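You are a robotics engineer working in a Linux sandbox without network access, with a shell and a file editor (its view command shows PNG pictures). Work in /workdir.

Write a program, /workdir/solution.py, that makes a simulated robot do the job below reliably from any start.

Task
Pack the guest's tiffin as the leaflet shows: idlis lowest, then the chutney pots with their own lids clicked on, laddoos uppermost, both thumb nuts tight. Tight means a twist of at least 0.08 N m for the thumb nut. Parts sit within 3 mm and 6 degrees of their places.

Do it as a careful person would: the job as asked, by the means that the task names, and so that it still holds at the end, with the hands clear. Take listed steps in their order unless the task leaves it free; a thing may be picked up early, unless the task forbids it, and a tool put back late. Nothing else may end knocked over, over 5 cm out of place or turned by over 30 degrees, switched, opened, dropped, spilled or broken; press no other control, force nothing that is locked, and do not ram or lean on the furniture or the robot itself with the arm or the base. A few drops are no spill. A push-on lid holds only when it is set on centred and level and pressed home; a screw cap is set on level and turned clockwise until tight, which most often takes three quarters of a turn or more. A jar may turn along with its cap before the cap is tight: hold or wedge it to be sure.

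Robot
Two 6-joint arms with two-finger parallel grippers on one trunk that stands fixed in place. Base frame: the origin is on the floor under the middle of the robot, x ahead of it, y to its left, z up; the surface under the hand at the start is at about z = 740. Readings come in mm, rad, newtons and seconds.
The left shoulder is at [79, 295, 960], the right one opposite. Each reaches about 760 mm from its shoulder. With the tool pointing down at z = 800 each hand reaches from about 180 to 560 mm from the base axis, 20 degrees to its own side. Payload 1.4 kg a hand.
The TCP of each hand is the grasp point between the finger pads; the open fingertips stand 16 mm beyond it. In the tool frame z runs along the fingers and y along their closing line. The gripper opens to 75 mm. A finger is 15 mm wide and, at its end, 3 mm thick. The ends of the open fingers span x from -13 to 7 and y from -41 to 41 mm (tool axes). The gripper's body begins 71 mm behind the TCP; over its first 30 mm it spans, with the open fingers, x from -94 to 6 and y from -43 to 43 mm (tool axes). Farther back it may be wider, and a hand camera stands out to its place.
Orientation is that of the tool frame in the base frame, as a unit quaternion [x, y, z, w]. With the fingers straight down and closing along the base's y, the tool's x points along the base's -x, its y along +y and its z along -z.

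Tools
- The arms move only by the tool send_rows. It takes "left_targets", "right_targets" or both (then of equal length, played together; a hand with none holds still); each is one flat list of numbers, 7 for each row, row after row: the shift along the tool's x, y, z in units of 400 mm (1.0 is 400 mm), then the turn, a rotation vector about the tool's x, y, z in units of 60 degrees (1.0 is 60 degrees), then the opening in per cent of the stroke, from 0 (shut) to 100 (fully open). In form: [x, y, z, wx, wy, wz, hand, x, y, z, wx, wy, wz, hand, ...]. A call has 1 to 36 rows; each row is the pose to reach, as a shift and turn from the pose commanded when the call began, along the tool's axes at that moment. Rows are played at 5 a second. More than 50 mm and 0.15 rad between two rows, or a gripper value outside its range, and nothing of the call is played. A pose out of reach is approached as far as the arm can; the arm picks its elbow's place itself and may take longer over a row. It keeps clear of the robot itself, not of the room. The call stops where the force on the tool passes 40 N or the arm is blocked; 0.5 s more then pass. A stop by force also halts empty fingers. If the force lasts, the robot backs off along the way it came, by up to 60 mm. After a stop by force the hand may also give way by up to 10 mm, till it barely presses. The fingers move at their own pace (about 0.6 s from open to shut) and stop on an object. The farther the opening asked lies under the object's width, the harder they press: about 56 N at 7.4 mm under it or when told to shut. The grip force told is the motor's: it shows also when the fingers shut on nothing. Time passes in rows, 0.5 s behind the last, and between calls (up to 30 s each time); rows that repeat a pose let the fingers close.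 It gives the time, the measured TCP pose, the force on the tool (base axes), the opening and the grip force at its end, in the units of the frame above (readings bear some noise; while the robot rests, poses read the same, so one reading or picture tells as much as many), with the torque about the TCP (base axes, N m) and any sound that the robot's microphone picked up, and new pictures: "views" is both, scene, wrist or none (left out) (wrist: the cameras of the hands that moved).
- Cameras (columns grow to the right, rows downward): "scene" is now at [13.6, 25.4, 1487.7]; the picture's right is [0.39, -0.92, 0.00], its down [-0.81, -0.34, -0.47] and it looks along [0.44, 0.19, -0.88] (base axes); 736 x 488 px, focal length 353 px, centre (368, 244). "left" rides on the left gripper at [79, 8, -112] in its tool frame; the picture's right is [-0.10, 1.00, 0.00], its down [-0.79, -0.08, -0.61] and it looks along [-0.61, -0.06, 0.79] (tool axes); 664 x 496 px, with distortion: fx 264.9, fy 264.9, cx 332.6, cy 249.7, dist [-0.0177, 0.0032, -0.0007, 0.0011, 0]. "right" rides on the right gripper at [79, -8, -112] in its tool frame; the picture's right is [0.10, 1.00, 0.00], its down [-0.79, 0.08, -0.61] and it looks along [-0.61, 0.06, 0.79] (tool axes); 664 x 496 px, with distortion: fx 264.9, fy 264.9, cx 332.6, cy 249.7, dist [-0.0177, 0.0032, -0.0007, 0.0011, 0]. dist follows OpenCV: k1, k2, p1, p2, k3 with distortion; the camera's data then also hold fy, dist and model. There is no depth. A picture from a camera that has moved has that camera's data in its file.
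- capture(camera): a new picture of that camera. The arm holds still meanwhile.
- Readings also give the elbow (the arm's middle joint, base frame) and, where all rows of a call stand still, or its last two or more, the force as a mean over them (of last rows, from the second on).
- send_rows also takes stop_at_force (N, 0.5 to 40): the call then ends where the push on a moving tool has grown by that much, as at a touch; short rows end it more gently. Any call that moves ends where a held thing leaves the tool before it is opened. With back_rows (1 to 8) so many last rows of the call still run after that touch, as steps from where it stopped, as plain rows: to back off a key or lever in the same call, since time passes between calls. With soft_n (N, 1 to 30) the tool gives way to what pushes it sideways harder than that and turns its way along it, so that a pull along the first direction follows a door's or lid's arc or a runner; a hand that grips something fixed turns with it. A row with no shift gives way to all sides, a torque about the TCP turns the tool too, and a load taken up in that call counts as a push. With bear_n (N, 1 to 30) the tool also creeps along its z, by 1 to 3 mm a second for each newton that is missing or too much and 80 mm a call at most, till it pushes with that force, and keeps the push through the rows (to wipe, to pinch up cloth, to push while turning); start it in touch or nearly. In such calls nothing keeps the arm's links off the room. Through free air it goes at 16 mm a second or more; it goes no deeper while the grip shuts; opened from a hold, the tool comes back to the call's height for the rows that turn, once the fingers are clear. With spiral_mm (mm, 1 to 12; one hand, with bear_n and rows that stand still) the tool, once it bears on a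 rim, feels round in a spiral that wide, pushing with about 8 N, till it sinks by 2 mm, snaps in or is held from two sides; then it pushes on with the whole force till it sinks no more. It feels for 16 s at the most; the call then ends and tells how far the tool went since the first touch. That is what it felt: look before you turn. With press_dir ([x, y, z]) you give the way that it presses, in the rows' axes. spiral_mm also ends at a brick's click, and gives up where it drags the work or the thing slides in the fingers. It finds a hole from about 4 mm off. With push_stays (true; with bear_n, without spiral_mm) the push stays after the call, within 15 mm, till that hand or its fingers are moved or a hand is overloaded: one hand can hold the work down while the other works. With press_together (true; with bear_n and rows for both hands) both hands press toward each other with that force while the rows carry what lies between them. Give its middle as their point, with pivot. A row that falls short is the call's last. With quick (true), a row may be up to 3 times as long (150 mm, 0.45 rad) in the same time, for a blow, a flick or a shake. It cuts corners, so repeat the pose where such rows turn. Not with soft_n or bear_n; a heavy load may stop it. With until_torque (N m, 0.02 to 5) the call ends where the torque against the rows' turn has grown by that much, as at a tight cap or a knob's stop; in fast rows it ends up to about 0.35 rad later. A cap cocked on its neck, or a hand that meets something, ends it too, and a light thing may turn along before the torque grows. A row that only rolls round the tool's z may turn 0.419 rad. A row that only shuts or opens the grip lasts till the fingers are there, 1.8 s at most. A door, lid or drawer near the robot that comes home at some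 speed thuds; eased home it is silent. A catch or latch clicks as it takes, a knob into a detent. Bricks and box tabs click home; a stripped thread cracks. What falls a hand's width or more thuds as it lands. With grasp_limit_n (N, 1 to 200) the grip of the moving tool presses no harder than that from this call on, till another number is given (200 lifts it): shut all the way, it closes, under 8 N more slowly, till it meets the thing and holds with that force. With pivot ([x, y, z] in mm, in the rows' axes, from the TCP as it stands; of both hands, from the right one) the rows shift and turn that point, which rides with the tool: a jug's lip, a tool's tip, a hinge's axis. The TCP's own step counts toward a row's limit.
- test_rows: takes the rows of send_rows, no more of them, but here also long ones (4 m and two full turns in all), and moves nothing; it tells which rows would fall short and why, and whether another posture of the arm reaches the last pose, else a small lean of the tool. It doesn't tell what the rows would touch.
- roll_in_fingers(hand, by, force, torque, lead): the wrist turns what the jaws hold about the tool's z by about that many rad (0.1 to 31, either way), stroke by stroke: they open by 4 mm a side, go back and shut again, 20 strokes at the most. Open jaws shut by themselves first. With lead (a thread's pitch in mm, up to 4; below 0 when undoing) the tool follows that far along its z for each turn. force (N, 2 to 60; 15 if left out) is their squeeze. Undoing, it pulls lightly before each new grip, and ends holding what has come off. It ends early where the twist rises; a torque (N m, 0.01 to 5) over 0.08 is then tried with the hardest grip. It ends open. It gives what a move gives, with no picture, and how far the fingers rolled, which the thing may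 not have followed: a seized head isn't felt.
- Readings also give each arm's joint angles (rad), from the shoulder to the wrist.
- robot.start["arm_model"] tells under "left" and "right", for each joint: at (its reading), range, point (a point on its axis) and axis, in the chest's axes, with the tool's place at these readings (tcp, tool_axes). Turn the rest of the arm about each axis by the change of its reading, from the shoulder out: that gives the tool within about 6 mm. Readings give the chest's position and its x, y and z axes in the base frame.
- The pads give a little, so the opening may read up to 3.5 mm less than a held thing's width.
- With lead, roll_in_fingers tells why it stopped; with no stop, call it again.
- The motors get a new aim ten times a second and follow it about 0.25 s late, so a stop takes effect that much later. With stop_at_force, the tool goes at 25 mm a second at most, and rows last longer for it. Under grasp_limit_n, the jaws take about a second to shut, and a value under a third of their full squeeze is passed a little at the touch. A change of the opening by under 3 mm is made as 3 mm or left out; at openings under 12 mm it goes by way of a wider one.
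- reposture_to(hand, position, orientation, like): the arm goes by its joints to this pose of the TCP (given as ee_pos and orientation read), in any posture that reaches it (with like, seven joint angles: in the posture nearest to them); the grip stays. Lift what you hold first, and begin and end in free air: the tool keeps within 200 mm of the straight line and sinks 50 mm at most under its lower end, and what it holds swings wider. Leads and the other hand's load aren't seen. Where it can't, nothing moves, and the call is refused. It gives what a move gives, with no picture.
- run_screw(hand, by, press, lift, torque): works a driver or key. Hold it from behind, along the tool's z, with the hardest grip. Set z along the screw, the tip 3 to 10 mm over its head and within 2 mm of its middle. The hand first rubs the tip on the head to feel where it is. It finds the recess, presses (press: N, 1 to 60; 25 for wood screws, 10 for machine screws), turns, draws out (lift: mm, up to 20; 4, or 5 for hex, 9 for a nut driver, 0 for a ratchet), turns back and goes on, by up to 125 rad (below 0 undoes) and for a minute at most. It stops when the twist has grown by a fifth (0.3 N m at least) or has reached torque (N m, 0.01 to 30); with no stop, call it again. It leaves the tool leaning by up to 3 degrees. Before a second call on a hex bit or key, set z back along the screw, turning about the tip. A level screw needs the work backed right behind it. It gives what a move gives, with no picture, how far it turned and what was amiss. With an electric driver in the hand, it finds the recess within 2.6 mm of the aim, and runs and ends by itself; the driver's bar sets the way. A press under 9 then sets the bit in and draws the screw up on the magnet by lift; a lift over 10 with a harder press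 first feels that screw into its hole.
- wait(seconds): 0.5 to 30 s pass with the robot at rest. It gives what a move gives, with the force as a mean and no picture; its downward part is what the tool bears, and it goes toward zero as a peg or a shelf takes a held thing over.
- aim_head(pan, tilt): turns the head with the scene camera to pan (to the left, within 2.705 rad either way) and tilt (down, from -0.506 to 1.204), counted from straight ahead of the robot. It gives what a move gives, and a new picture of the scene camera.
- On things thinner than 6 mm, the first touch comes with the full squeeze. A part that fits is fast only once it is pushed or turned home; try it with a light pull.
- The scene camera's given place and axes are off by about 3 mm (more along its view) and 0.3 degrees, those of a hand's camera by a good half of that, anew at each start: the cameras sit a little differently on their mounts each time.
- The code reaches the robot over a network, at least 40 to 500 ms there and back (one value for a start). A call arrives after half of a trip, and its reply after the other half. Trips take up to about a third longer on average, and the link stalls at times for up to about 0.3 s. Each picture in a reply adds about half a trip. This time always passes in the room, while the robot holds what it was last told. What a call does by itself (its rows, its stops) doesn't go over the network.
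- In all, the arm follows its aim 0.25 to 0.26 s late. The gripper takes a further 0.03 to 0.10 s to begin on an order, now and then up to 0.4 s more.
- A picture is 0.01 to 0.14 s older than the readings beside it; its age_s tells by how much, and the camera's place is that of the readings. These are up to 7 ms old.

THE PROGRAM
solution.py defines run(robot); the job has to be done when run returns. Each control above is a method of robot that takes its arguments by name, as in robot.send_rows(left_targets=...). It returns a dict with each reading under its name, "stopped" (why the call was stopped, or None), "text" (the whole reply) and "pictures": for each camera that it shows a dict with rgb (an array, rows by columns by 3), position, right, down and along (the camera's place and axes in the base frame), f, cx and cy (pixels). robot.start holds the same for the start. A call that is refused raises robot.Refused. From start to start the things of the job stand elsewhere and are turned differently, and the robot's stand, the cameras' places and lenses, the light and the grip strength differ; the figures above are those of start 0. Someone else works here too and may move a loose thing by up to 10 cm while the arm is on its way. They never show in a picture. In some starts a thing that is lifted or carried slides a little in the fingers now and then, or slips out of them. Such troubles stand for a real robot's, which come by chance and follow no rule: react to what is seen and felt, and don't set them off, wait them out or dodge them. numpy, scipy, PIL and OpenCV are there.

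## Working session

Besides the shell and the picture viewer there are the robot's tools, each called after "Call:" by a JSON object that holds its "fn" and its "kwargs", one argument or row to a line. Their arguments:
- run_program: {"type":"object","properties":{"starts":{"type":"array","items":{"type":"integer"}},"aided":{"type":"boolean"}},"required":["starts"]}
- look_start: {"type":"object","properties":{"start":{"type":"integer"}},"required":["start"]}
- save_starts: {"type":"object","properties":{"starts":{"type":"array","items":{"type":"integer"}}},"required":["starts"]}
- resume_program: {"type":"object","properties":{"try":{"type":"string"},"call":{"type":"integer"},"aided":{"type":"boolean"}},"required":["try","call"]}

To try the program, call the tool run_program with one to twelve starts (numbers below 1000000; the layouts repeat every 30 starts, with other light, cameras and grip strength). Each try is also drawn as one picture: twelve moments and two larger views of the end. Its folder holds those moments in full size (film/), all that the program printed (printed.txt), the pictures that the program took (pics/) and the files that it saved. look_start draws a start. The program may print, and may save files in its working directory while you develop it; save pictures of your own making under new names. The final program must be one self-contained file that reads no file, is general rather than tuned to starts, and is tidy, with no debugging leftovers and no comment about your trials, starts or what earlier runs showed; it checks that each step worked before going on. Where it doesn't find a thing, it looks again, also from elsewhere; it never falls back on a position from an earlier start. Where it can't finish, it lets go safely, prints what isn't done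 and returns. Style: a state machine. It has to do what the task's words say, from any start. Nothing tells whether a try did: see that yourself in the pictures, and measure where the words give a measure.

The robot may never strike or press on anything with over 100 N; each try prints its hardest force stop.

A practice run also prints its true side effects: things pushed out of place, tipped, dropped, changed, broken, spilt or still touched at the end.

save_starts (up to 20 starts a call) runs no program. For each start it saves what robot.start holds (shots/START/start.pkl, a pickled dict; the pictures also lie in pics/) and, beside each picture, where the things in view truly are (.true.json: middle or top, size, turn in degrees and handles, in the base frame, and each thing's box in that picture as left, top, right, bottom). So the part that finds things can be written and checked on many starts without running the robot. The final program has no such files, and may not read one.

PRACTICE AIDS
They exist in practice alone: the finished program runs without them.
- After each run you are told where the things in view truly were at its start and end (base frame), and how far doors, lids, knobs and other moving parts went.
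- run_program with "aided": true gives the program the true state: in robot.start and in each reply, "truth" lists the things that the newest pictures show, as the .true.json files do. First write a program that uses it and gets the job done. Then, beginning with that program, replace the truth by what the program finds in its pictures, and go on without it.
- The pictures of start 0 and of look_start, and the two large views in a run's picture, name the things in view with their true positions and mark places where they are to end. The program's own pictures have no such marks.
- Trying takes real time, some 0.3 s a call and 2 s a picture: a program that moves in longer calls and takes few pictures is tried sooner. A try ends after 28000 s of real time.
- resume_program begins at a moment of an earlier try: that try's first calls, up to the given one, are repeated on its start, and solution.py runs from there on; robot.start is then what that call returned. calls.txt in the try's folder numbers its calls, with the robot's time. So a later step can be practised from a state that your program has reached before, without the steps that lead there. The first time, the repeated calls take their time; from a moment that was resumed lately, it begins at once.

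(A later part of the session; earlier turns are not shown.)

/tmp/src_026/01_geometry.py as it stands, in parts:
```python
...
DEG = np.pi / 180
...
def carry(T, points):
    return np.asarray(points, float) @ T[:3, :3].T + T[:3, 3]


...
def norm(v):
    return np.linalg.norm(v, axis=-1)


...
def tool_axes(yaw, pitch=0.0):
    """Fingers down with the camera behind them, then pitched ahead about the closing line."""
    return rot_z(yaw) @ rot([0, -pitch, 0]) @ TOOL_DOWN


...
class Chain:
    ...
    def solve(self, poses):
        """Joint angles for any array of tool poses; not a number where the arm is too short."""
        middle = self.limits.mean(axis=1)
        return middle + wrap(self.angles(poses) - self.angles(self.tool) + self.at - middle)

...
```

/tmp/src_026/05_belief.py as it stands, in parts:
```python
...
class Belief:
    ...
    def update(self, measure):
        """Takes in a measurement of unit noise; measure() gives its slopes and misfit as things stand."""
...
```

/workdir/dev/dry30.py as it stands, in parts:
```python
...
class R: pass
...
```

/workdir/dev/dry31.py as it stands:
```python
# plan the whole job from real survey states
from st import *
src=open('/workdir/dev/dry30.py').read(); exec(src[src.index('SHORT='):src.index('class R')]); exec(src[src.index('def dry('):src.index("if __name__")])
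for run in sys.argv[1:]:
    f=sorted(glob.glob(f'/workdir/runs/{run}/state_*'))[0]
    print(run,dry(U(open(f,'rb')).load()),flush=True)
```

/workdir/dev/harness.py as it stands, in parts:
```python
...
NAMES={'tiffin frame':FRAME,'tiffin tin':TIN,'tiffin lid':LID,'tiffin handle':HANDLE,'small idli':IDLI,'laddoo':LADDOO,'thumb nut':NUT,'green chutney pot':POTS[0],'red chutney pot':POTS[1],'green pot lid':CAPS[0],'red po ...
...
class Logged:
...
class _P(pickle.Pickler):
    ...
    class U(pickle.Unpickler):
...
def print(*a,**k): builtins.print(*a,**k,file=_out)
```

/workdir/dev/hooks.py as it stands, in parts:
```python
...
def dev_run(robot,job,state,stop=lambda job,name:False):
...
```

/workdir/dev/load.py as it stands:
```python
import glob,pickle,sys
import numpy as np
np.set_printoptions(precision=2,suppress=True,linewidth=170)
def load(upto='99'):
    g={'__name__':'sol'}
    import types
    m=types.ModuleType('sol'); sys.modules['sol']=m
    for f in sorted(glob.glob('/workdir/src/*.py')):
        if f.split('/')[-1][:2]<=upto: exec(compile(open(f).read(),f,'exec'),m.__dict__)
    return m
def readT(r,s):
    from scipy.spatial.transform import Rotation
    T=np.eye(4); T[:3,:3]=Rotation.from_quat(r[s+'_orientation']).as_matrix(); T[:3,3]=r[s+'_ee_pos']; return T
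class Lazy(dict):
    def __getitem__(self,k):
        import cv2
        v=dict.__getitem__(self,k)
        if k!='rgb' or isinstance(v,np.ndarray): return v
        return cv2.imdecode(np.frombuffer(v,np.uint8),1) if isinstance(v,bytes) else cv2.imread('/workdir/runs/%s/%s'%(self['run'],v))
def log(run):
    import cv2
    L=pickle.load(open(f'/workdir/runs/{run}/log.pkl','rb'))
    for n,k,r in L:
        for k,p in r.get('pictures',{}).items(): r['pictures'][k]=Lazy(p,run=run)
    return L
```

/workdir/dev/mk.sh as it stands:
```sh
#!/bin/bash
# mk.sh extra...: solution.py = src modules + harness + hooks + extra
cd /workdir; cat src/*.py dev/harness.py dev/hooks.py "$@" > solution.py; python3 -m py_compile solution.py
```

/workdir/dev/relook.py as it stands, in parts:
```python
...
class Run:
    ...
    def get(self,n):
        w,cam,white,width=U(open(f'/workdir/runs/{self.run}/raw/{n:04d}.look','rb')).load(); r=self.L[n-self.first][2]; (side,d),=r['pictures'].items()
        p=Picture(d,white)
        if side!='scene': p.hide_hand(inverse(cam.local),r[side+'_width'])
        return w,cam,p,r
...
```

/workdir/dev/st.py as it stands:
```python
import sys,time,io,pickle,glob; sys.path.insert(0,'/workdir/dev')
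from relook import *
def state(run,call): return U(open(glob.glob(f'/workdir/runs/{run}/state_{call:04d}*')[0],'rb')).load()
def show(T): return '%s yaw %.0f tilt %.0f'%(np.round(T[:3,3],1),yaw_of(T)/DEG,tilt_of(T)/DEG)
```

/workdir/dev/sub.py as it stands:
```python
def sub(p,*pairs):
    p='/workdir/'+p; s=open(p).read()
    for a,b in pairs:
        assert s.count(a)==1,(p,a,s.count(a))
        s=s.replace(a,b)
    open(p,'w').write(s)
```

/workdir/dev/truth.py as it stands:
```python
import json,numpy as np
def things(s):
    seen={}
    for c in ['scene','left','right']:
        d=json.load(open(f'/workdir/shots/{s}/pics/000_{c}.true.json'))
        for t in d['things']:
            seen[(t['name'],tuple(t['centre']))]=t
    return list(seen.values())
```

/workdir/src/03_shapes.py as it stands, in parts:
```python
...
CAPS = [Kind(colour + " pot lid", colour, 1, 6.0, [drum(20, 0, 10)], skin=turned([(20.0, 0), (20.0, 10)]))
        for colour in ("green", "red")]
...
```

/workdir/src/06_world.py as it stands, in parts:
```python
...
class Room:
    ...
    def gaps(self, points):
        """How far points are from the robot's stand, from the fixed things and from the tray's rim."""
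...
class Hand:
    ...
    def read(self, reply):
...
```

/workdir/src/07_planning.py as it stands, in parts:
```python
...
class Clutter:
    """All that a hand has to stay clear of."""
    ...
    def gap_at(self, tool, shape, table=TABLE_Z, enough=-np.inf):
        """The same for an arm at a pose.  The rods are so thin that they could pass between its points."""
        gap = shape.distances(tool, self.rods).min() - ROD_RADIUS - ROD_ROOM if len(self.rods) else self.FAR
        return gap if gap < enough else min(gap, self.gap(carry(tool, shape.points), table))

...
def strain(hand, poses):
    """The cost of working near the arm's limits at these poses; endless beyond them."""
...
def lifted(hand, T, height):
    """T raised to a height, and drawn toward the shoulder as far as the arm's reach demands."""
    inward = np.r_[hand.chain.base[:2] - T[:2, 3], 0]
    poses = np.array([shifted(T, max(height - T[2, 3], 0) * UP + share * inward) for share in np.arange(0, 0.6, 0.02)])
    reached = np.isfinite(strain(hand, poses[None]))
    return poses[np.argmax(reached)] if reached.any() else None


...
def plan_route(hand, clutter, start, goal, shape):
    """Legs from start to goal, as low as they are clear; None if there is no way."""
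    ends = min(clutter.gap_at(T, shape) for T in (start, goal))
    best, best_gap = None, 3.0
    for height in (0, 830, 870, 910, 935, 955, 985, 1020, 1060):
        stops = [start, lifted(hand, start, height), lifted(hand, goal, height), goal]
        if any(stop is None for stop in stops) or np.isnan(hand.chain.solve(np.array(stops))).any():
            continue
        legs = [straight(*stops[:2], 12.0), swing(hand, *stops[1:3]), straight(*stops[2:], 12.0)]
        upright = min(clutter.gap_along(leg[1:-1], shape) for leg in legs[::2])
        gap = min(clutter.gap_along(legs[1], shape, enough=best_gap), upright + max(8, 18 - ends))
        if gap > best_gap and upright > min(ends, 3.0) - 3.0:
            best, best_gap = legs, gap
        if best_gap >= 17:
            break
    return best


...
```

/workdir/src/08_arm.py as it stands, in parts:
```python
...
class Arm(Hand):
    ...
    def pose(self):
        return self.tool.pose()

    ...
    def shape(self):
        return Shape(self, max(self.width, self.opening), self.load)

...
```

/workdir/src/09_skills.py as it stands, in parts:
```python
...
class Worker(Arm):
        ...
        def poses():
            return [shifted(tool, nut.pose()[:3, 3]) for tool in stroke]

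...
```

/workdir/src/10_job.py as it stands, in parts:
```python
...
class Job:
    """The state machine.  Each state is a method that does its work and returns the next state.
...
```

Call:
{"fn": "run_program", "kwargs": {
  "starts": [15,16,17,18,21,24,25,27,28],
  "aided": true
}}

```text
start 15: the program ran to its end; ended at 80 s after 25 calls; force stops 0; side effects: none; picture: runs/028_start15/film.png
truly, at the start (base frame, mm): tiffin frame middle [444.0, 85.0, 823.0], turned -84.0 degrees; tiffin tin middle [277.0, 288.0, 763.0], turned -159.0 degrees; tiffin tin middle [377.0, 528.0, 763.0], turned -33.0 degrees; tiffin tin middle [440.0, 277.0, 763.0], turned -84.0 degrees; tiffin lid middle [610.0, 406.0, 752.0], turned 110.0 degrees; tiffin handle middle [290.0, 129.0, 761.0], turned 21.0 degrees; small idli middle [553.0, -173.0, 754.0], turned -99.0 degrees; small idli middle [540.0, -252.0, 754.0], turned -99.0 degrees; small idli middle [528.0, -331.0, 754.0], turned -99.0 degrees; laddoo middle [480.0, -144.0, 759.0], turned -99.0 degrees; laddoo middle [470.0, -208.0, 759.0], turned -99.0 degrees; laddoo middle [460.0, -272.0, 759.0], turned -99.0 degrees; laddoo middle [450.0, -337.0, 759.0], turned -99.0 degrees; green chutney pot middle [318.0, 51.0, 754.0], turned 146.0 degrees; red chutney pot middle [284.0, -270.0, 754.0], turned -57.0 degrees; thumb nut middle [365.0, -98.0, 746.0], turned -5.0 degrees
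truly, at the end (base frame, mm): tiffin frame middle [444.0, 85.0, 823.0], turned -84.0 degrees; tiffin tin middle [277.0, 288.0, 763.0], turned -159.0 degrees; tiffin tin middle [377.0, 528.0, 763.0], turned -33.0 degrees; tiffin tin middle [440.0, 277.0, 763.0], turned -84.0 degrees; tiffin lid middle [610.0, 406.0, 752.0], turned 110.0 degrees; tiffin handle middle [290.0, 129.0, 761.0], turned 21.0 degrees; small idli middle [553.0, -173.0, 754.0], turned -99.0 degrees; small idli middle [540.0, -252.0, 754.0], turned -99.0 degrees; small idli middle [528.0, -331.0, 754.0], turned -99.0 degrees; laddoo middle [480.0, -144.0, 759.0], turned -99.0 degrees; laddoo middle [470.0, -208.0, 759.0], turned -99.0 degrees; laddoo middle [460.0, -272.0, 759.0], turned -99.0 degrees; laddoo middle [450.0, -337.0, 759.0], turned -99.0 degrees; green chutney pot middle [318.0, 51.0, 754.0], turned 146.0 degrees; red chutney pot middle [284.0, -270.0, 754.0], turned -57.0 degrees; thumb nut middle [365.0, -98.0, 746.0], turned -5.0 degrees

start 16: the program ran to its end; ended at 2 s after 2 calls; force stops 0; side effects: none; picture: runs/028_start16/film.png
truly, at the start (base frame, mm): tiffin frame middle [415.0, 172.0, 823.0], turned 91.0 degrees; tiffin tin middle [293.0, 362.0, 763.0], turned -89.0 degrees; tiffin tin middle [314.0, 556.0, 763.0], turned -119.0 degrees; tiffin tin middle [485.0, 353.0, 763.0], turned -79.0 degrees; tiffin lid middle [635.0, 562.0, 752.0], turned -138.0 degrees; tiffin handle middle [219.0, 138.0, 761.0], turned -92.0 degrees; small idli middle [502.0, -56.0, 754.0], turned -92.0 degrees; small idli middle [500.0, -136.0, 754.0], turned -92.0 degrees; small idli middle [498.0, -216.0, 754.0], turned -92.0 degrees; laddoo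 middle [427.0, -36.0, 759.0], turned -92.0 degrees; laddoo middle [425.0, -101.0, 759.0], turned -92.0 degrees; laddoo middle [423.0, -166.0, 759.0], turned -92.0 degrees; laddoo middle [422.0, -231.0, 759.0], turned -92.0 degrees; green chutney pot middle [273.0, -166.0, 754.0], turned 178.0 degrees; red chutney pot middle [387.0, 44.0, 754.0], turned -10.0 degrees; thumb nut middle [317.0, 51.0, 746.0], turned -116.0 degrees
truly, at the end (base frame, mm): tiffin frame middle [415.0, 172.0, 823.0], turned 91.0 degrees; tiffin tin middle [293.0, 362.0, 763.0], turned -89.0 degrees; tiffin tin middle [314.0, 556.0, 763.0], turned -119.0 degrees; tiffin tin middle [485.0, 353.0, 763.0], turned -79.0 degrees; tiffin lid middle [635.0, 562.0, 752.0], turned -138.0 degrees; tiffin handle middle [219.0, 138.0, 761.0], turned -92.0 degrees; small idli middle [502.0, -56.0, 754.0], turned -92.0 degrees; small idli middle [500.0, -136.0, 754.0], turned -92.0 degrees; small idli middle [498.0, -216.0, 754.0], turned -92.0 degrees; laddoo middle [427.0, -36.0, 759.0], turned -92.0 degrees; laddoo middle [425.0, -101.0, 759.0], turned -92.0 degrees; laddoo middle [423.0, -166.0, 759.0], turned -92.0 degrees; laddoo middle [422.0, -231.0, 759.0], turned -92.0 degrees; green chutney pot middle [273.0, -166.0, 754.0], turned 178.0 degrees; red chutney pot middle [387.0, 44.0, 754.0], turned -10.0 degrees; thumb nut middle [317.0, 51.0, 746.0], turned -116.0 degrees

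start 17: the program ran to its end; ended at 74 s after 25 calls; force stops 0; side effects: none; picture: runs/028_start17/film.png
truly, at the start (base frame, mm): tiffin frame middle [524.0, 80.0, 823.0], turned 164.0 degrees; tiffin tin middle [360.0, 314.0, 763.0], turned -72.0 degrees; tiffin tin middle [459.0, 510.0, 763.0], turned 84.0 degrees; tiffin tin middle [511.0, 307.0, 763.0], turned -90.0 degrees; tiffin lid middle [691.0, 436.0, 752.0], turned 114.0 degrees; tiffin handle middle [381.0, 114.0, 761.0], turned 113.0 degrees; small idli middle [573.0, -101.0, 754.0], turned -90.0 degrees; small idli middle [572.0, -181.0, 754.0], turned -90.0 degrees; small idli middle [572.0, -261.0, 754.0], turned -90.0 degrees; laddoo middle [497.0, -82.0, 759.0], turned -90.0 degrees; laddoo middle [497.0, -147.0, 759.0], turned -90.0 degrees; laddoo middle [496.0, -212.0, 759.0], turned -90.0 degrees; laddoo middle [496.0, -277.0, 759.0], turned -90.0 degrees; green chutney pot middle [408.0, -296.0, 754.0], turned -129.0 degrees; red chutney pot middle [366.0, -182.0, 754.0], turned -93.0 degrees; thumb nut middle [282.0, -75.0, 746.0], turned -178.0 degrees
truly, at the end (base frame, mm): tiffin frame middle [524.0, 80.0, 823.0], turned 164.0 degrees; tiffin tin middle [360.0, 314.0, 763.0], turned -72.0 degrees; tiffin tin middle [459.0, 510.0, 763.0], turned 84.0 degrees; tiffin tin middle [511.0, 307.0, 763.0], turned -90.0 degrees; tiffin handle middle [381.0, 114.0, 761.0], turned 113.0 degrees; small idli middle [573.0, -101.0, 754.0], turned -90.0 degrees; small idli middle [572.0, -181.0, 754.0], turned -90.0 degrees; small idli middle [572.0, -261.0, 754.0], turned -90.0 degrees; laddoo middle [497.0, -82.0, 759.0], turned -90.0 degrees; laddoo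 middle [497.0, -147.0, 759.0], turned -90.0 degrees; laddoo middle [496.0, -212.0, 759.0], turned -90.0 degrees; laddoo middle [496.0, -277.0, 759.0], turned -90.0 degrees; green chutney pot middle [408.0, -296.0, 754.0], turned -129.0 degrees; red chutney pot middle [366.0, -182.0, 754.0], turned -93.0 degrees; thumb nut middle [282.0, -75.0, 746.0], turned -178.0 degrees; thumb nut middle [280.0, -218.0, 746.0], turned 32.0 degrees

start 18: the program ran to its end; ended at 81 s after 25 calls; force stops 0; side effects: none; picture: runs/028_start18/film.png
truly, at the start (base frame, mm): tiffin frame middle [377.0, 207.0, 823.0], turned 5.0 degrees; tiffin tin middle [279.0, 341.0, 763.0], turned -3.0 degrees; tiffin tin middle [339.0, 589.0, 763.0], turned -162.0 degrees; tiffin tin middle [443.0, 360.0, 763.0], turned -91.0 degrees; tiffin lid middle [552.0, 536.0, 752.0], turned 13.0 degrees; tiffin handle middle [306.0, 104.0, 761.0], turned -2.0 degrees; small idli middle [520.0, -56.0, 754.0], turned -80.0 degrees; small idli middle [533.0, -135.0, 754.0], turned -80.0 degrees; small idli middle [546.0, -213.0, 754.0], turned -80.0 degrees; laddoo middle [442.0, -50.0, 759.0], turned -80.0 degrees; laddoo middle [453.0, -115.0, 759.0], turned -80.0 degrees; laddoo middle [463.0, -179.0, 759.0], turned -80.0 degrees; laddoo middle [474.0, -243.0, 759.0], turned -80.0 degrees; green chutney pot middle [543.0, 139.0, 754.0], turned -118.0 degrees; red chutney pot middle [339.0, -13.0, 754.0], turned -26.0 degrees; thumb nut middle [465.0, 40.0, 746.0], turned -127.0 degrees
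truly, at the end (base frame, mm): tiffin frame middle [377.0, 207.0, 823.0], turned 5.0 degrees; tiffin tin middle [279.0, 341.0, 763.0], turned -3.0 degrees; tiffin tin middle [443.0, 360.0, 763.0], turned -91.0 degrees; tiffin handle middle [306.0, 104.0, 761.0], turned -2.0 degrees; small idli middle [520.0, -56.0, 754.0], turned -80.0 degrees; small idli middle [533.0, -135.0, 754.0], turned -80.0 degrees; small idli middle [546.0, -213.0, 754.0], turned -80.0 degrees; laddoo middle [442.0, -50.0, 759.0], turned -80.0 degrees; laddoo middle [453.0, -115.0, 759.0], turned -80.0 degrees; laddoo middle [463.0, -179.0, 759.0], turned -80.0 degrees; laddoo middle [474.0, -243.0, 759.0], turned -80.0 degrees; green chutney pot middle [543.0, 139.0, 754.0], turned -118.0 degrees; red chutney pot middle [339.0, -13.0, 754.0], turned -26.0 degrees; thumb nut middle [465.0, 40.0, 746.0], turned -127.0 degrees; thumb nut middle [557.0, 324.0, 746.0], turned 52.0 degrees; green pot lid middle [327.0, -116.0, 745.0], turned -24.0 degrees

start 21: the program ran to its end; ended at 76 s after 25 calls; force stops 0; side effects: none; picture: runs/028_start21/film.png
truly, at the start (base frame, mm): tiffin frame middle [491.0, 67.0, 823.0], turned -100.0 degrees; tiffin tin middle [286.0, 285.0, 763.0], turned -28.0 degrees; tiffin tin middle [313.0, 543.0, 763.0], turned 127.0 degrees; tiffin tin middle [541.0, 275.0, 763.0], turned -100.0 degrees; tiffin lid middle [516.0, 462.0, 752.0], turned -111.0 degrees; tiffin handle middle [326.0, 108.0, 761.0], turned -110.0 degrees; small idli middle [506.0, -134.0, 754.0], turned -87.0 degrees; small idli middle [510.0, -214.0, 754.0], turned -87.0 degrees; small idli middle [515.0, -294.0, 754.0], turned -87.0 degrees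; laddoo middle [429.0, -120.0, 759.0], turned -87.0 degrees; laddoo middle [433.0, -185.0, 759.0], turned -87.0 degrees; laddoo middle [436.0, -250.0, 759.0], turned -87.0 degrees; laddoo middle [440.0, -315.0, 759.0], turned -87.0 degrees; green chutney pot middle [367.0, -430.0, 754.0], turned 34.0 degrees; red chutney pot middle [317.0, -232.0, 754.0], turned 96.0 degrees; thumb nut middle [238.0, 108.0, 746.0], turned 131.0 degrees
truly, at the end (base frame, mm): tiffin frame middle [491.0, 67.0, 823.0], turned -100.0 degrees; tiffin tin middle [286.0, 285.0, 763.0], turned -28.0 degrees; tiffin tin middle [541.0, 275.0, 763.0], turned -100.0 degrees; tiffin lid middle [516.0, 462.0, 752.0], turned -111.0 degrees; tiffin handle middle [326.0, 108.0, 761.0], turned -110.0 degrees; small idli middle [506.0, -134.0, 754.0], turned -87.0 degrees; small idli middle [510.0, -214.0, 754.0], turned -87.0 degrees; small idli middle [515.0, -294.0, 754.0], turned -87.0 degrees; laddoo middle [429.0, -120.0, 759.0], turned -87.0 degrees; laddoo middle [433.0, -185.0, 759.0], turned -87.0 degrees; laddoo middle [436.0, -250.0, 759.0], turned -87.0 degrees; laddoo middle [440.0, -315.0, 759.0], turned -87.0 degrees; green chutney pot middle [367.0, -430.0, 754.0], turned 34.0 degrees; red chutney pot middle [317.0, -232.0, 754.0], turned 96.0 degrees; thumb nut middle [238.0, 108.0, 746.0], turned 131.0 degrees; thumb nut middle [354.0, -24.0, 746.0], turned -54.0 degrees

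start 24: the program ran to its end; ended at 74 s after 25 calls; force stops 0; side effects: none; picture: runs/028_start24/film.png
truly, at the start (base frame, mm): tiffin frame middle [375.0, 240.0, 823.0], turned -90.0 degrees; tiffin tin middle [262.0, 428.0, 763.0], turned 168.0 degrees; tiffin tin middle [290.0, 665.0, 763.0], turned -25.0 degrees; tiffin tin middle [494.0, 410.0, 763.0], turned 172.0 degrees; tiffin lid middle [624.0, 595.0, 752.0], turned 99.0 degrees; tiffin handle middle [234.0, 90.0, 761.0], turned -3.0 degrees; small idli middle [462.0, 25.0, 754.0], turned -90.0 degrees; small idli middle [462.0, -55.0, 754.0], turned -90.0 degrees; small idli middle [462.0, -135.0, 754.0], turned -90.0 degrees; laddoo middle [386.0, 43.0, 759.0], turned -90.0 degrees; laddoo middle [386.0, -22.0, 759.0], turned -90.0 degrees; laddoo middle [386.0, -87.0, 759.0], turned -90.0 degrees; laddoo middle [386.0, -152.0, 759.0], turned -90.0 degrees; green chutney pot middle [536.0, -256.0, 754.0], turned -179.0 degrees; red chutney pot middle [218.0, -242.0, 754.0], turned -135.0 degrees; thumb nut middle [281.0, -54.0, 746.0], turned -171.0 degrees
truly, at the end (base frame, mm): tiffin frame middle [375.0, 240.0, 823.0], turned -90.0 degrees; tiffin tin middle [262.0, 428.0, 763.0], turned 168.0 degrees; tiffin tin middle [494.0, 410.0, 763.0], turned 172.0 degrees; tiffin handle middle [234.0, 90.0, 761.0], turned -3.0 degrees; small idli middle [462.0, 25.0, 754.0], turned -90.0 degrees; small idli middle [462.0, -55.0, 754.0], turned -90.0 degrees; small idli middle [462.0, -135.0, 754.0], turned -90.0 degrees; laddoo middle [386.0, 43.0, 759.0], turned -90.0 degrees; laddoo middle [386.0, -22.0, 759.0], turned -90.0 degrees; laddoo middle [386.0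, -87.0, 759.0], turned -90.0 degrees; laddoo middle [386.0, -152.0, 759.0], turned -90.0 degrees; green chutney pot middle [536.0, -256.0, 754.0], turned -179.0 degrees; red chutney pot middle [218.0, -242.0, 754.0], turned -135.0 degrees; thumb nut middle [281.0, -54.0, 746.0], turned -171.0 degrees; thumb nut middle [267.0, -144.0, 746.0], turned 117.0 degrees; green pot lid middle [473.0, 128.0, 745.0], turned -60.0 degrees

start 25: the program ran to its end; ended at 2 s after 2 calls; force stops 0; side effects: none; picture: runs/028_start25/film.png
truly, at the start (base frame, mm): tiffin frame middle [425.0, 240.0, 823.0], turned -90.0 degrees; tiffin tin middle [310.0, 433.0, 763.0], turned 55.0 degrees; tiffin tin middle [301.0, 636.0, 763.0], turned 99.0 degrees; tiffin tin middle [552.0, 305.0, 763.0], turned 93.0 degrees; tiffin lid middle [473.0, 682.0, 752.0], turned -180.0 degrees; tiffin handle middle [257.0, 231.0, 761.0], turned -84.0 degrees; small idli middle [500.0, 7.0, 754.0], turned -78.0 degrees; small idli middle [516.0, -71.0, 754.0], turned -78.0 degrees; small idli middle [532.0, -150.0, 754.0], turned -78.0 degrees; laddoo middle [422.0, 9.0, 759.0], turned -78.0 degrees; laddoo middle [435.0, -54.0, 759.0], turned -78.0 degrees; laddoo middle [448.0, -118.0, 759.0], turned -78.0 degrees; laddoo middle [461.0, -182.0, 759.0], turned -78.0 degrees; green chutney pot middle [241.0, -175.0, 754.0], turned -75.0 degrees; red chutney pot middle [305.0, -108.0, 754.0], turned -6.0 degrees; thumb nut middle [373.0, 114.0, 746.0], turned 8.0 degrees
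truly, at the end (base frame, mm): tiffin frame middle [425.0, 240.0, 823.0], turned -90.0 degrees; tiffin tin middle [310.0, 433.0, 763.0], turned 55.0 degrees; tiffin tin middle [301.0, 636.0, 763.0], turned 99.0 degrees; tiffin tin middle [552.0, 305.0, 763.0], turned 93.0 degrees; tiffin lid middle [473.0, 682.0, 752.0], turned -180.0 degrees; tiffin handle middle [257.0, 231.0, 761.0], turned -84.0 degrees; small idli middle [500.0, 7.0, 754.0], turned -78.0 degrees; small idli middle [516.0, -71.0, 754.0], turned -78.0 degrees; small idli middle [532.0, -150.0, 754.0], turned -78.0 degrees; laddoo middle [422.0, 9.0, 759.0], turned -78.0 degrees; laddoo middle [435.0, -54.0, 759.0], turned -78.0 degrees; laddoo middle [448.0, -118.0, 759.0], turned -78.0 degrees; laddoo middle [461.0, -182.0, 759.0], turned -78.0 degrees; green chutney pot middle [241.0, -175.0, 754.0], turned -75.0 degrees; red chutney pot middle [305.0, -108.0, 754.0], turned -6.0 degrees; thumb nut middle [373.0, 114.0, 746.0], turned 8.0 degrees

start 27: the program ran to its end; ended at 73 s after 25 calls; force stops 0; side effects: none; picture: runs/028_start27/film.png
truly, at the start (base frame, mm): tiffin frame middle [505.0, 156.0, 823.0], turned 64.0 degrees; tiffin tin middle [255.0, 373.0, 763.0], turned -27.0 degrees; tiffin tin middle [365.0, 583.0, 763.0], turned -90.0 degrees; tiffin tin middle [455.0, 352.0, 763.0], turned -70.0 degrees; tiffin lid middle [594.0, 557.0, 752.0], turned -120.0 degrees; tiffin handle middle [235.0, 129.0, 761.0], turned 116.0 degrees; small idli middle [557.0, -34.0, 754.0], turned -101.0 degrees; small idli middle [542.0, -113.0, 754.0], turned -101.0 degrees; small idli middle [527.0, -191.0, 754.0], turned -101.0 degrees; laddoo middle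 [486.0, -2.0, 759.0], turned -101.0 degrees; laddoo middle [474.0, -66.0, 759.0], turned -101.0 degrees; laddoo middle [461.0, -130.0, 759.0], turned -101.0 degrees; laddoo middle [449.0, -194.0, 759.0], turned -101.0 degrees; green chutney pot middle [198.0, 16.0, 754.0], turned -60.0 degrees; red chutney pot middle [267.0, -162.0, 754.0], turned 30.0 degrees; thumb nut middle [290.0, -249.0, 746.0], turned -43.0 degrees
truly, at the end (base frame, mm): tiffin frame middle [505.0, 156.0, 823.0], turned 64.0 degrees; tiffin tin middle [255.0, 373.0, 763.0], turned -27.0 degrees; tiffin tin middle [455.0, 352.0, 763.0], turned -70.0 degrees; tiffin handle middle [235.0, 129.0, 761.0], turned 116.0 degrees; small idli middle [557.0, -34.0, 754.0], turned -101.0 degrees; small idli middle [542.0, -113.0, 754.0], turned -101.0 degrees; small idli middle [527.0, -191.0, 754.0], turned -101.0 degrees; laddoo middle [486.0, -2.0, 759.0], turned -101.0 degrees; laddoo middle [474.0, -66.0, 759.0], turned -101.0 degrees; laddoo middle [461.0, -130.0, 759.0], turned -101.0 degrees; laddoo middle [449.0, -194.0, 759.0], turned -101.0 degrees; green chutney pot middle [198.0, 16.0, 754.0], turned -60.0 degrees; red chutney pot middle [267.0, -162.0, 754.0], turned 30.0 degrees; thumb nut middle [290.0, -249.0, 746.0], turned -43.0 degrees; thumb nut middle [243.0, 253.0, 746.0], turned -30.0 degrees; green pot lid middle [311.0, -55.0, 745.0], turned -22.0 degrees

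start 28: the program ran to its end; ended at 72 s after 25 calls; force stops 0; side effects: none; picture: runs/028_start28/film.png
truly, at the start (base frame, mm): tiffin frame middle [534.0, -5.0, 823.0], turned 169.0 degrees; tiffin tin middle [340.0, 215.0, 763.0], turned -90.0 degrees; tiffin tin middle [428.0, 468.0, 763.0], turned 130.0 degrees; tiffin tin middle [519.0, 210.0, 763.0], turned 34.0 degrees; tiffin lid middle [678.0, 411.0, 752.0], turned 35.0 degrees; tiffin handle middle [250.0, 184.0, 761.0], turned -85.0 degrees; small idli middle [555.0, -155.0, 754.0], turned -83.0 degrees; small idli middle [565.0, -234.0, 754.0], turned -83.0 degrees; small idli middle [575.0, -314.0, 754.0], turned -83.0 degrees; laddoo middle [478.0, -146.0, 759.0], turned -83.0 degrees; laddoo middle [485.0, -211.0, 759.0], turned -83.0 degrees; laddoo middle [493.0, -275.0, 759.0], turned -83.0 degrees; laddoo middle [501.0, -340.0, 759.0], turned -83.0 degrees; green chutney pot middle [359.0, -305.0, 754.0], turned 163.0 degrees; red chutney pot middle [385.0, -124.0, 754.0], turned 92.0 degrees; thumb nut middle [359.0, 1.0, 746.0], turned -104.0 degrees
truly, at the end (base frame, mm): tiffin frame middle [534.0, -5.0, 823.0], turned 169.0 degrees; tiffin tin middle [340.0, 215.0, 763.0], turned -90.0 degrees; tiffin tin middle [428.0, 468.0, 763.0], turned 130.0 degrees; tiffin tin middle [519.0, 210.0, 763.0], turned 34.0 degrees; tiffin handle middle [250.0, 184.0, 761.0], turned -85.0 degrees; small idli middle [555.0, -155.0, 754.0], turned -83.0 degrees; small idli middle [565.0, -234.0, 754.0], turned -83.0 degrees; small idli middle [575.0, -314.0, 754.0], turned -83.0 degrees; laddoo middle [478.0, -146.0, 759.0], turned -83.0 degrees; laddoo middle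 [485.0, -211.0, 759.0], turned -83.0 degrees; laddoo middle [493.0, -275.0, 759.0], turned -83.0 degrees; laddoo middle [501.0, -340.0, 759.0], turned -83.0 degrees; green chutney pot middle [359.0, -305.0, 754.0], turned 163.0 degrees; red chutney pot middle [385.0, -124.0, 754.0], turned 92.0 degrees; thumb nut middle [359.0, 1.0, 746.0], turned -104.0 degrees; thumb nut middle [282.0, -67.0, 746.0], turned 147.0 degrees
```

```bash
cd /workdir; for r in runs/02[78]_*; do echo $r $(stat -c %y $r/out.txt | cut -c12-19) $(grep -E "END|Setback|Error" $r/out.txt | tr '\n' ';'); done
```

```text
runs/027_start11 07:37:23 END clock 72.9 cpu 12 real 138;
runs/027_start12 07:38:40 END clock 80.2 cpu 13 real 146;
runs/027_start13 07:37:58 END clock 74.5 cpu 12 real 139;
runs/027_start2 07:37:25 END clock 75.2 cpu 12 real 141;
runs/027_start4 07:38:03 END clock 79.3 cpu 13 real 146;
runs/027_start5 07:37:50 END clock 73.2 cpu 12 real 134;
runs/027_start6 07:37:25 END clock 74.3 cpu 12 real 141;
runs/027_start8 07:38:07 END clock 81.5 cpu 12 real 148;
runs/027_start9 07:37:16 END clock 73.3 cpu 13 real 133;
runs/028_start15 07:41:48 END clock 80.1 cpu 13 real 132;
runs/028_start16 07:39:43 Setback: no clear way for the left hand;Setback: no clear way for the left hand;END clock 2.1 cpu 1 real 5;
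runs/028_start17 07:41:38 END clock 73.6 cpu 12 real 120;
runs/028_start18 07:41:49 END clock 80.6 cpu 13 real 132;
runs/028_start21 07:42:12 END clock 76.2 cpu 12 real 118;
runs/028_start24 07:42:50 END clock 73.9 cpu 15 real 127;
runs/028_start25 07:40:21 Setback: no clear way for the left hand;Setback: no clear way for the left hand;END clock 2.1 cpu 1 real 5;
runs/028_start27 07:42:08 END clock 73.3 cpu 12 real 119;
runs/028_start28 07:42:10 END clock 72.4 cpu 11 real 114;
```

```bash
cd /workdir/dev && export OMP_NUM_THREADS=1 && cat ../runs/028_start16/out.txt; cat > /tmp/t4.py <<'E'
import sys; sys.path.insert(0,'/workdir/dev')
from dry30 import *
for s in range(30):
    r=R(); r.start=pickle.load(open(f'/workdir/shots/{s}/start.pkl','rb')); job=Job(r)
    for hand in job.arms:
        clutter=Clutter(job.world); shape=hand.shape(); start=hand.pose(); goal=pose(tool_axes(0, 80 * DEG), hand.chain.base * [1, 1, 0] + [330, 0, 1270])
        legs=plan_route(hand,clutter,start,goal,shape)
        g=clutter.gap_at(start,shape)
        if legs is None or g<20: 
            print(s,hand.side,start[:3,3].round(),'gap',round(g,1),'strain',strain(hand,start[None,None]),'legs',legs is not None, [lifted(hand,T,0) is not None for T in (start,goal)])
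            P=carry(start,shape.points); i=np.argmin(clutter.room.gaps(P)); print('   worst point',P[i].round())
E
python3 /tmp/t4.py
```

```text
#0 == survey step 0 frame
Setback: no clear way for the left hand
#0 == recover step 0 frame
    #1 fingers 75.0 -> 75.2  F 0.0
  #2 look 0
#2 == search step 0 frame
Setback: no clear way for the left hand
END clock 2.1 cpu 1 real 5
16 left [ 308.  241. 1029.] gap 25.0 strain [inf] legs False [False, True]
   worst point [ 206.  235. 1131.]
25 left [ 321.  321. 1030.] gap 25.0 strain [inf] legs False [False, True]
   worst point [ 217.  313. 1168.]
```

```bash
cd /workdir && export OMP_NUM_THREADS=1 && cat dev/sub.py && python3 - <<'E'
import sys; sys.path.insert(0,'dev')
from sub import sub
sub('src/07_planning.py',("    return poses[np.argmax(reached)] if reached.any() else None","    return poses[np.argmax(reached)] if reached.any() else T"),
 ("        if any(stop is None for stop in stops) or np.isnan(hand.chain.solve(np.array(stops))).any():","        if np.isnan(hand.chain.solve(np.array(stops))).any():"))
E
cd dev; python3 /tmp/t4.py; cat > maps.py <<'E'
# survey state against truth
from st import *
NAMES.update({'green pot lid':CAPS[0],'red pot lid':CAPS[1]})
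for run in sys.argv[1:]:
    fs=sorted(glob.glob(f'/workdir/runs/{run}/state_*'))
    if not fs: continue
    job=U(open(fs[0],'rb')).load(); w=job.world; T={}
    for n,k,r in log(run):
        for t in r.get('truth',[]): T[(t['name'],*np.round(np.array(t['centre'])/20))]=t
    errs=[]
    for th in w.things:
        c=carry(th.pose(),[0,0,th.kind.height/2]); C=[t for t in T.values() if NAMES.get(t['name']) is th.kind]
        if not C: errs.append((0,th.kind.name+'?')); continue
        t=min(C,key=lambda t:norm(c-t['centre'])); errs.append((round(norm((c-t['centre'])[:2]),1),th.kind.name))
    print(run,len(w.things),'missing',[t.kind.name for t in w.missing],'doubted',[t.kind.name for t in w.things if t.doubted],[(float(e),n) for e,n in sorted(errs)[-2:]],[n for e,n in errs if '?' in n],open(f'/workdir/runs/{run}/out.txt').read().split('plan')[-1].split('\n')[0][:110])
E
python3 maps.py $(ls ../runs | grep "02[78]_")
```

```text
def sub(p,*pairs):
    p='/workdir/'+p; s=open(p).read()
    for a,b in pairs:
        assert s.count(a)==1,(p,a,s.count(a))
        s=s.replace(a,b)
    open(p,'w').write(s)
027_start11 19 missing [] doubted [] [(5.1, 'lid'), (476.8, 'thumb nut')] ['green pot lid?', 'red pot lid?']  right green pot [297.7 -83.4 739.9] yaw 0.6 tilt 0.0 pitch 0 to [475. -15. 740.] yaw 0.0 tilt 0.0 1.3s
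027_start12 19 missing [] doubted [] [(2.7, 'lid'), (339.0, 'thumb nut')] ['green pot lid?', 'red pot lid?']  right green pot [265.9 -18.3 739.9] yaw -0.6 tilt 0.0 pitch 0 to [ 310. -195.  740.] yaw 0.0 tilt 0.0 1.1s
027_start13 19 missing [] doubted [] [(4.8, 'lid'), (229.8, 'thumb nut')] ['green pot lid?', 'red pot lid?']  right red pot lid [286.8  47.1 740. ] yaw 0.4 tilt 0.0 pitch 0 to [ 325. -165.  740.] yaw 0.0 tilt 0.0 1.6s
027_start2 19 missing [] doubted [] [(3.9, 'lid'), (368.8, 'thumb nut')] ['green pot lid?', 'red pot lid?']  left green pot [243.3 181.7 740. ] yaw -0.6 tilt 0.0 pitch 0 to [310. -75. 740.] yaw 0.0 tilt 0.0 1.3s
027_start4 19 missing [] doubted [] [(5.0, 'lid'), (86.6, 'thumb nut')] ['green pot lid?', 'red pot lid?']  left red pot [302.   -9.5 740.1] yaw 1.6 tilt 0.0 pitch 16 to [430.  15. 740.] yaw 0.0 tilt 0.0 2.1s
027_start5 19 missing [] doubted [] [(6.2, 'tin'), (145.3, 'thumb nut')] ['green pot lid?', 'red pot lid?']  left thumb nut [335.8 -16.2 740.2] yaw 0.2 tilt 0.0 pitch 0 to [265. -75. 740.] yaw 0.0 tilt 0.0 2.1s
027_start6 19 missing [] doubted [] [(4.8, 'lid'), (69.9, 'thumb nut')] ['green pot lid?', 'red pot lid?']  right red pot lid [301.1  43.4 740. ] yaw -0.2 tilt 0.0 pitch 0 to [ 355. -225.  740.] yaw 0.0 tilt 0.0 1.5s
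027_start8 19 missing [] doubted [] [(4.9, 'lid'), (210.3, 'thumb nut')] ['green pot lid?', 'red pot lid?']  left red pot [247.8 -11.  740.1] yaw -0.3 tilt 0.0 pitch 0 to [385.  90. 740.] yaw 0.0 tilt 0.0 1.5s
027_start9 19 missing [] doubted [] [(4.4, 'tin'), (516.4, 'thumb nut')] ['green pot lid?', 'red pot lid?']  left green pot [380.3  -2.3 740. ] yaw 0.2 tilt 0.0 pitch 32 to [520.   0. 740.] yaw 0.0 tilt 0.0 2.0s
028_start15 19 missing [] doubted [] [(3.9, 'tin'), (163.9, 'thumb nut')] ['green pot lid?', 'red pot lid?']  right thumb nut [260.3  28.2 740.2] yaw 0.1 tilt 0.0 pitch 16 to [475. -60. 740.] yaw 0.0 tilt 0.0 2.0s
028_start17 19 missing [] doubted [] [(3.0, 'laddoo'), (145.1, 'thumb nut')] ['green pot lid?', 'red pot lid?']  left thumb nut [282.3 -76.3 740.1] yaw -0.0 tilt 0.0 pitch 0 to [310. 135. 740.] yaw 0.0 tilt 0.0 1.6s
028_start18 19 missing [] doubted [] [(3.0, 'idli'), (300.2, 'thumb nut')] ['green pot lid?', 'red pot lid?']  right handle [306.7 104.1 740. ] yaw -2.2 tilt 0.0 pitch 0 to [ 310. -195.  740.] yaw 0.0 tilt 0.0 1.3s
028_start21 19 missing [] doubted [] [(3.0, 'green pot'), (177.0, 'thumb nut')] ['green pot lid?', 'red pot lid?']  right thumb nut [355.  -24.8 740.2] yaw 0.0 tilt 0.0 pitch 0 to [445. -45. 740.] yaw 0.0 tilt 0.0 1.6s
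028_start24 19 missing [] doubted [] [(6.2, 'tin'), (89.3, 'thumb nut')] ['green pot lid?', 'red pot lid?']  left handle [235.1  92.6 740. ] yaw -2.5 tilt 0.0 pitch 16 to [301.2 115.6 740. ] yaw -2.5 tilt 0.0 3.4s
028_start27 19 missing [] doubted [] [(4.7, 'tin'), (506.3, 'thumb nut')] ['green pot lid?', 'red pot lid?']  left green pot lid [312.5 -54.  739.9] yaw -0.1 tilt 0.0 pitch 0 to [325. 210. 740.] yaw 0.0 tilt 0.0 2.1s
028_start28 19 missing [] doubted [] [(3.1, 'idli'), (103.3, 'thumb nut')] ['green pot lid?', 'red pot lid?']  left thumb nut [360.    0.7 740.2] yaw 0.1 tilt 0.0 pitch 0 to [ 310. -135.  740.] yaw 0.0 tilt 0.0 1.2s
```

```bash
cd /workdir && cat > dev/x6.py <<'E'
def run(robot):
    robot=Logged(robot); job=Job(robot); count=[0]
    def stop(job,name):
        count[0]+=name=='recover'
        return count[0]>9 or robot.log[-1][2].get('clock',0)>3000
    dev_run(robot,job,job.survey,stop)
E
dev/mk.sh dev/x6.py; rm -rf /tmp/src_029; cp -r src /tmp/src_029; cd dev; export OMP_NUM_THREADS=1; nohup python3 dry31.py 027_start6 027_start8 027_start11 027_start12 028_start15 028_start21 027_start2 028_start24 028_start17 > /tmp/dry_a.txt 2>&1 &
```

```text
(no output)
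```

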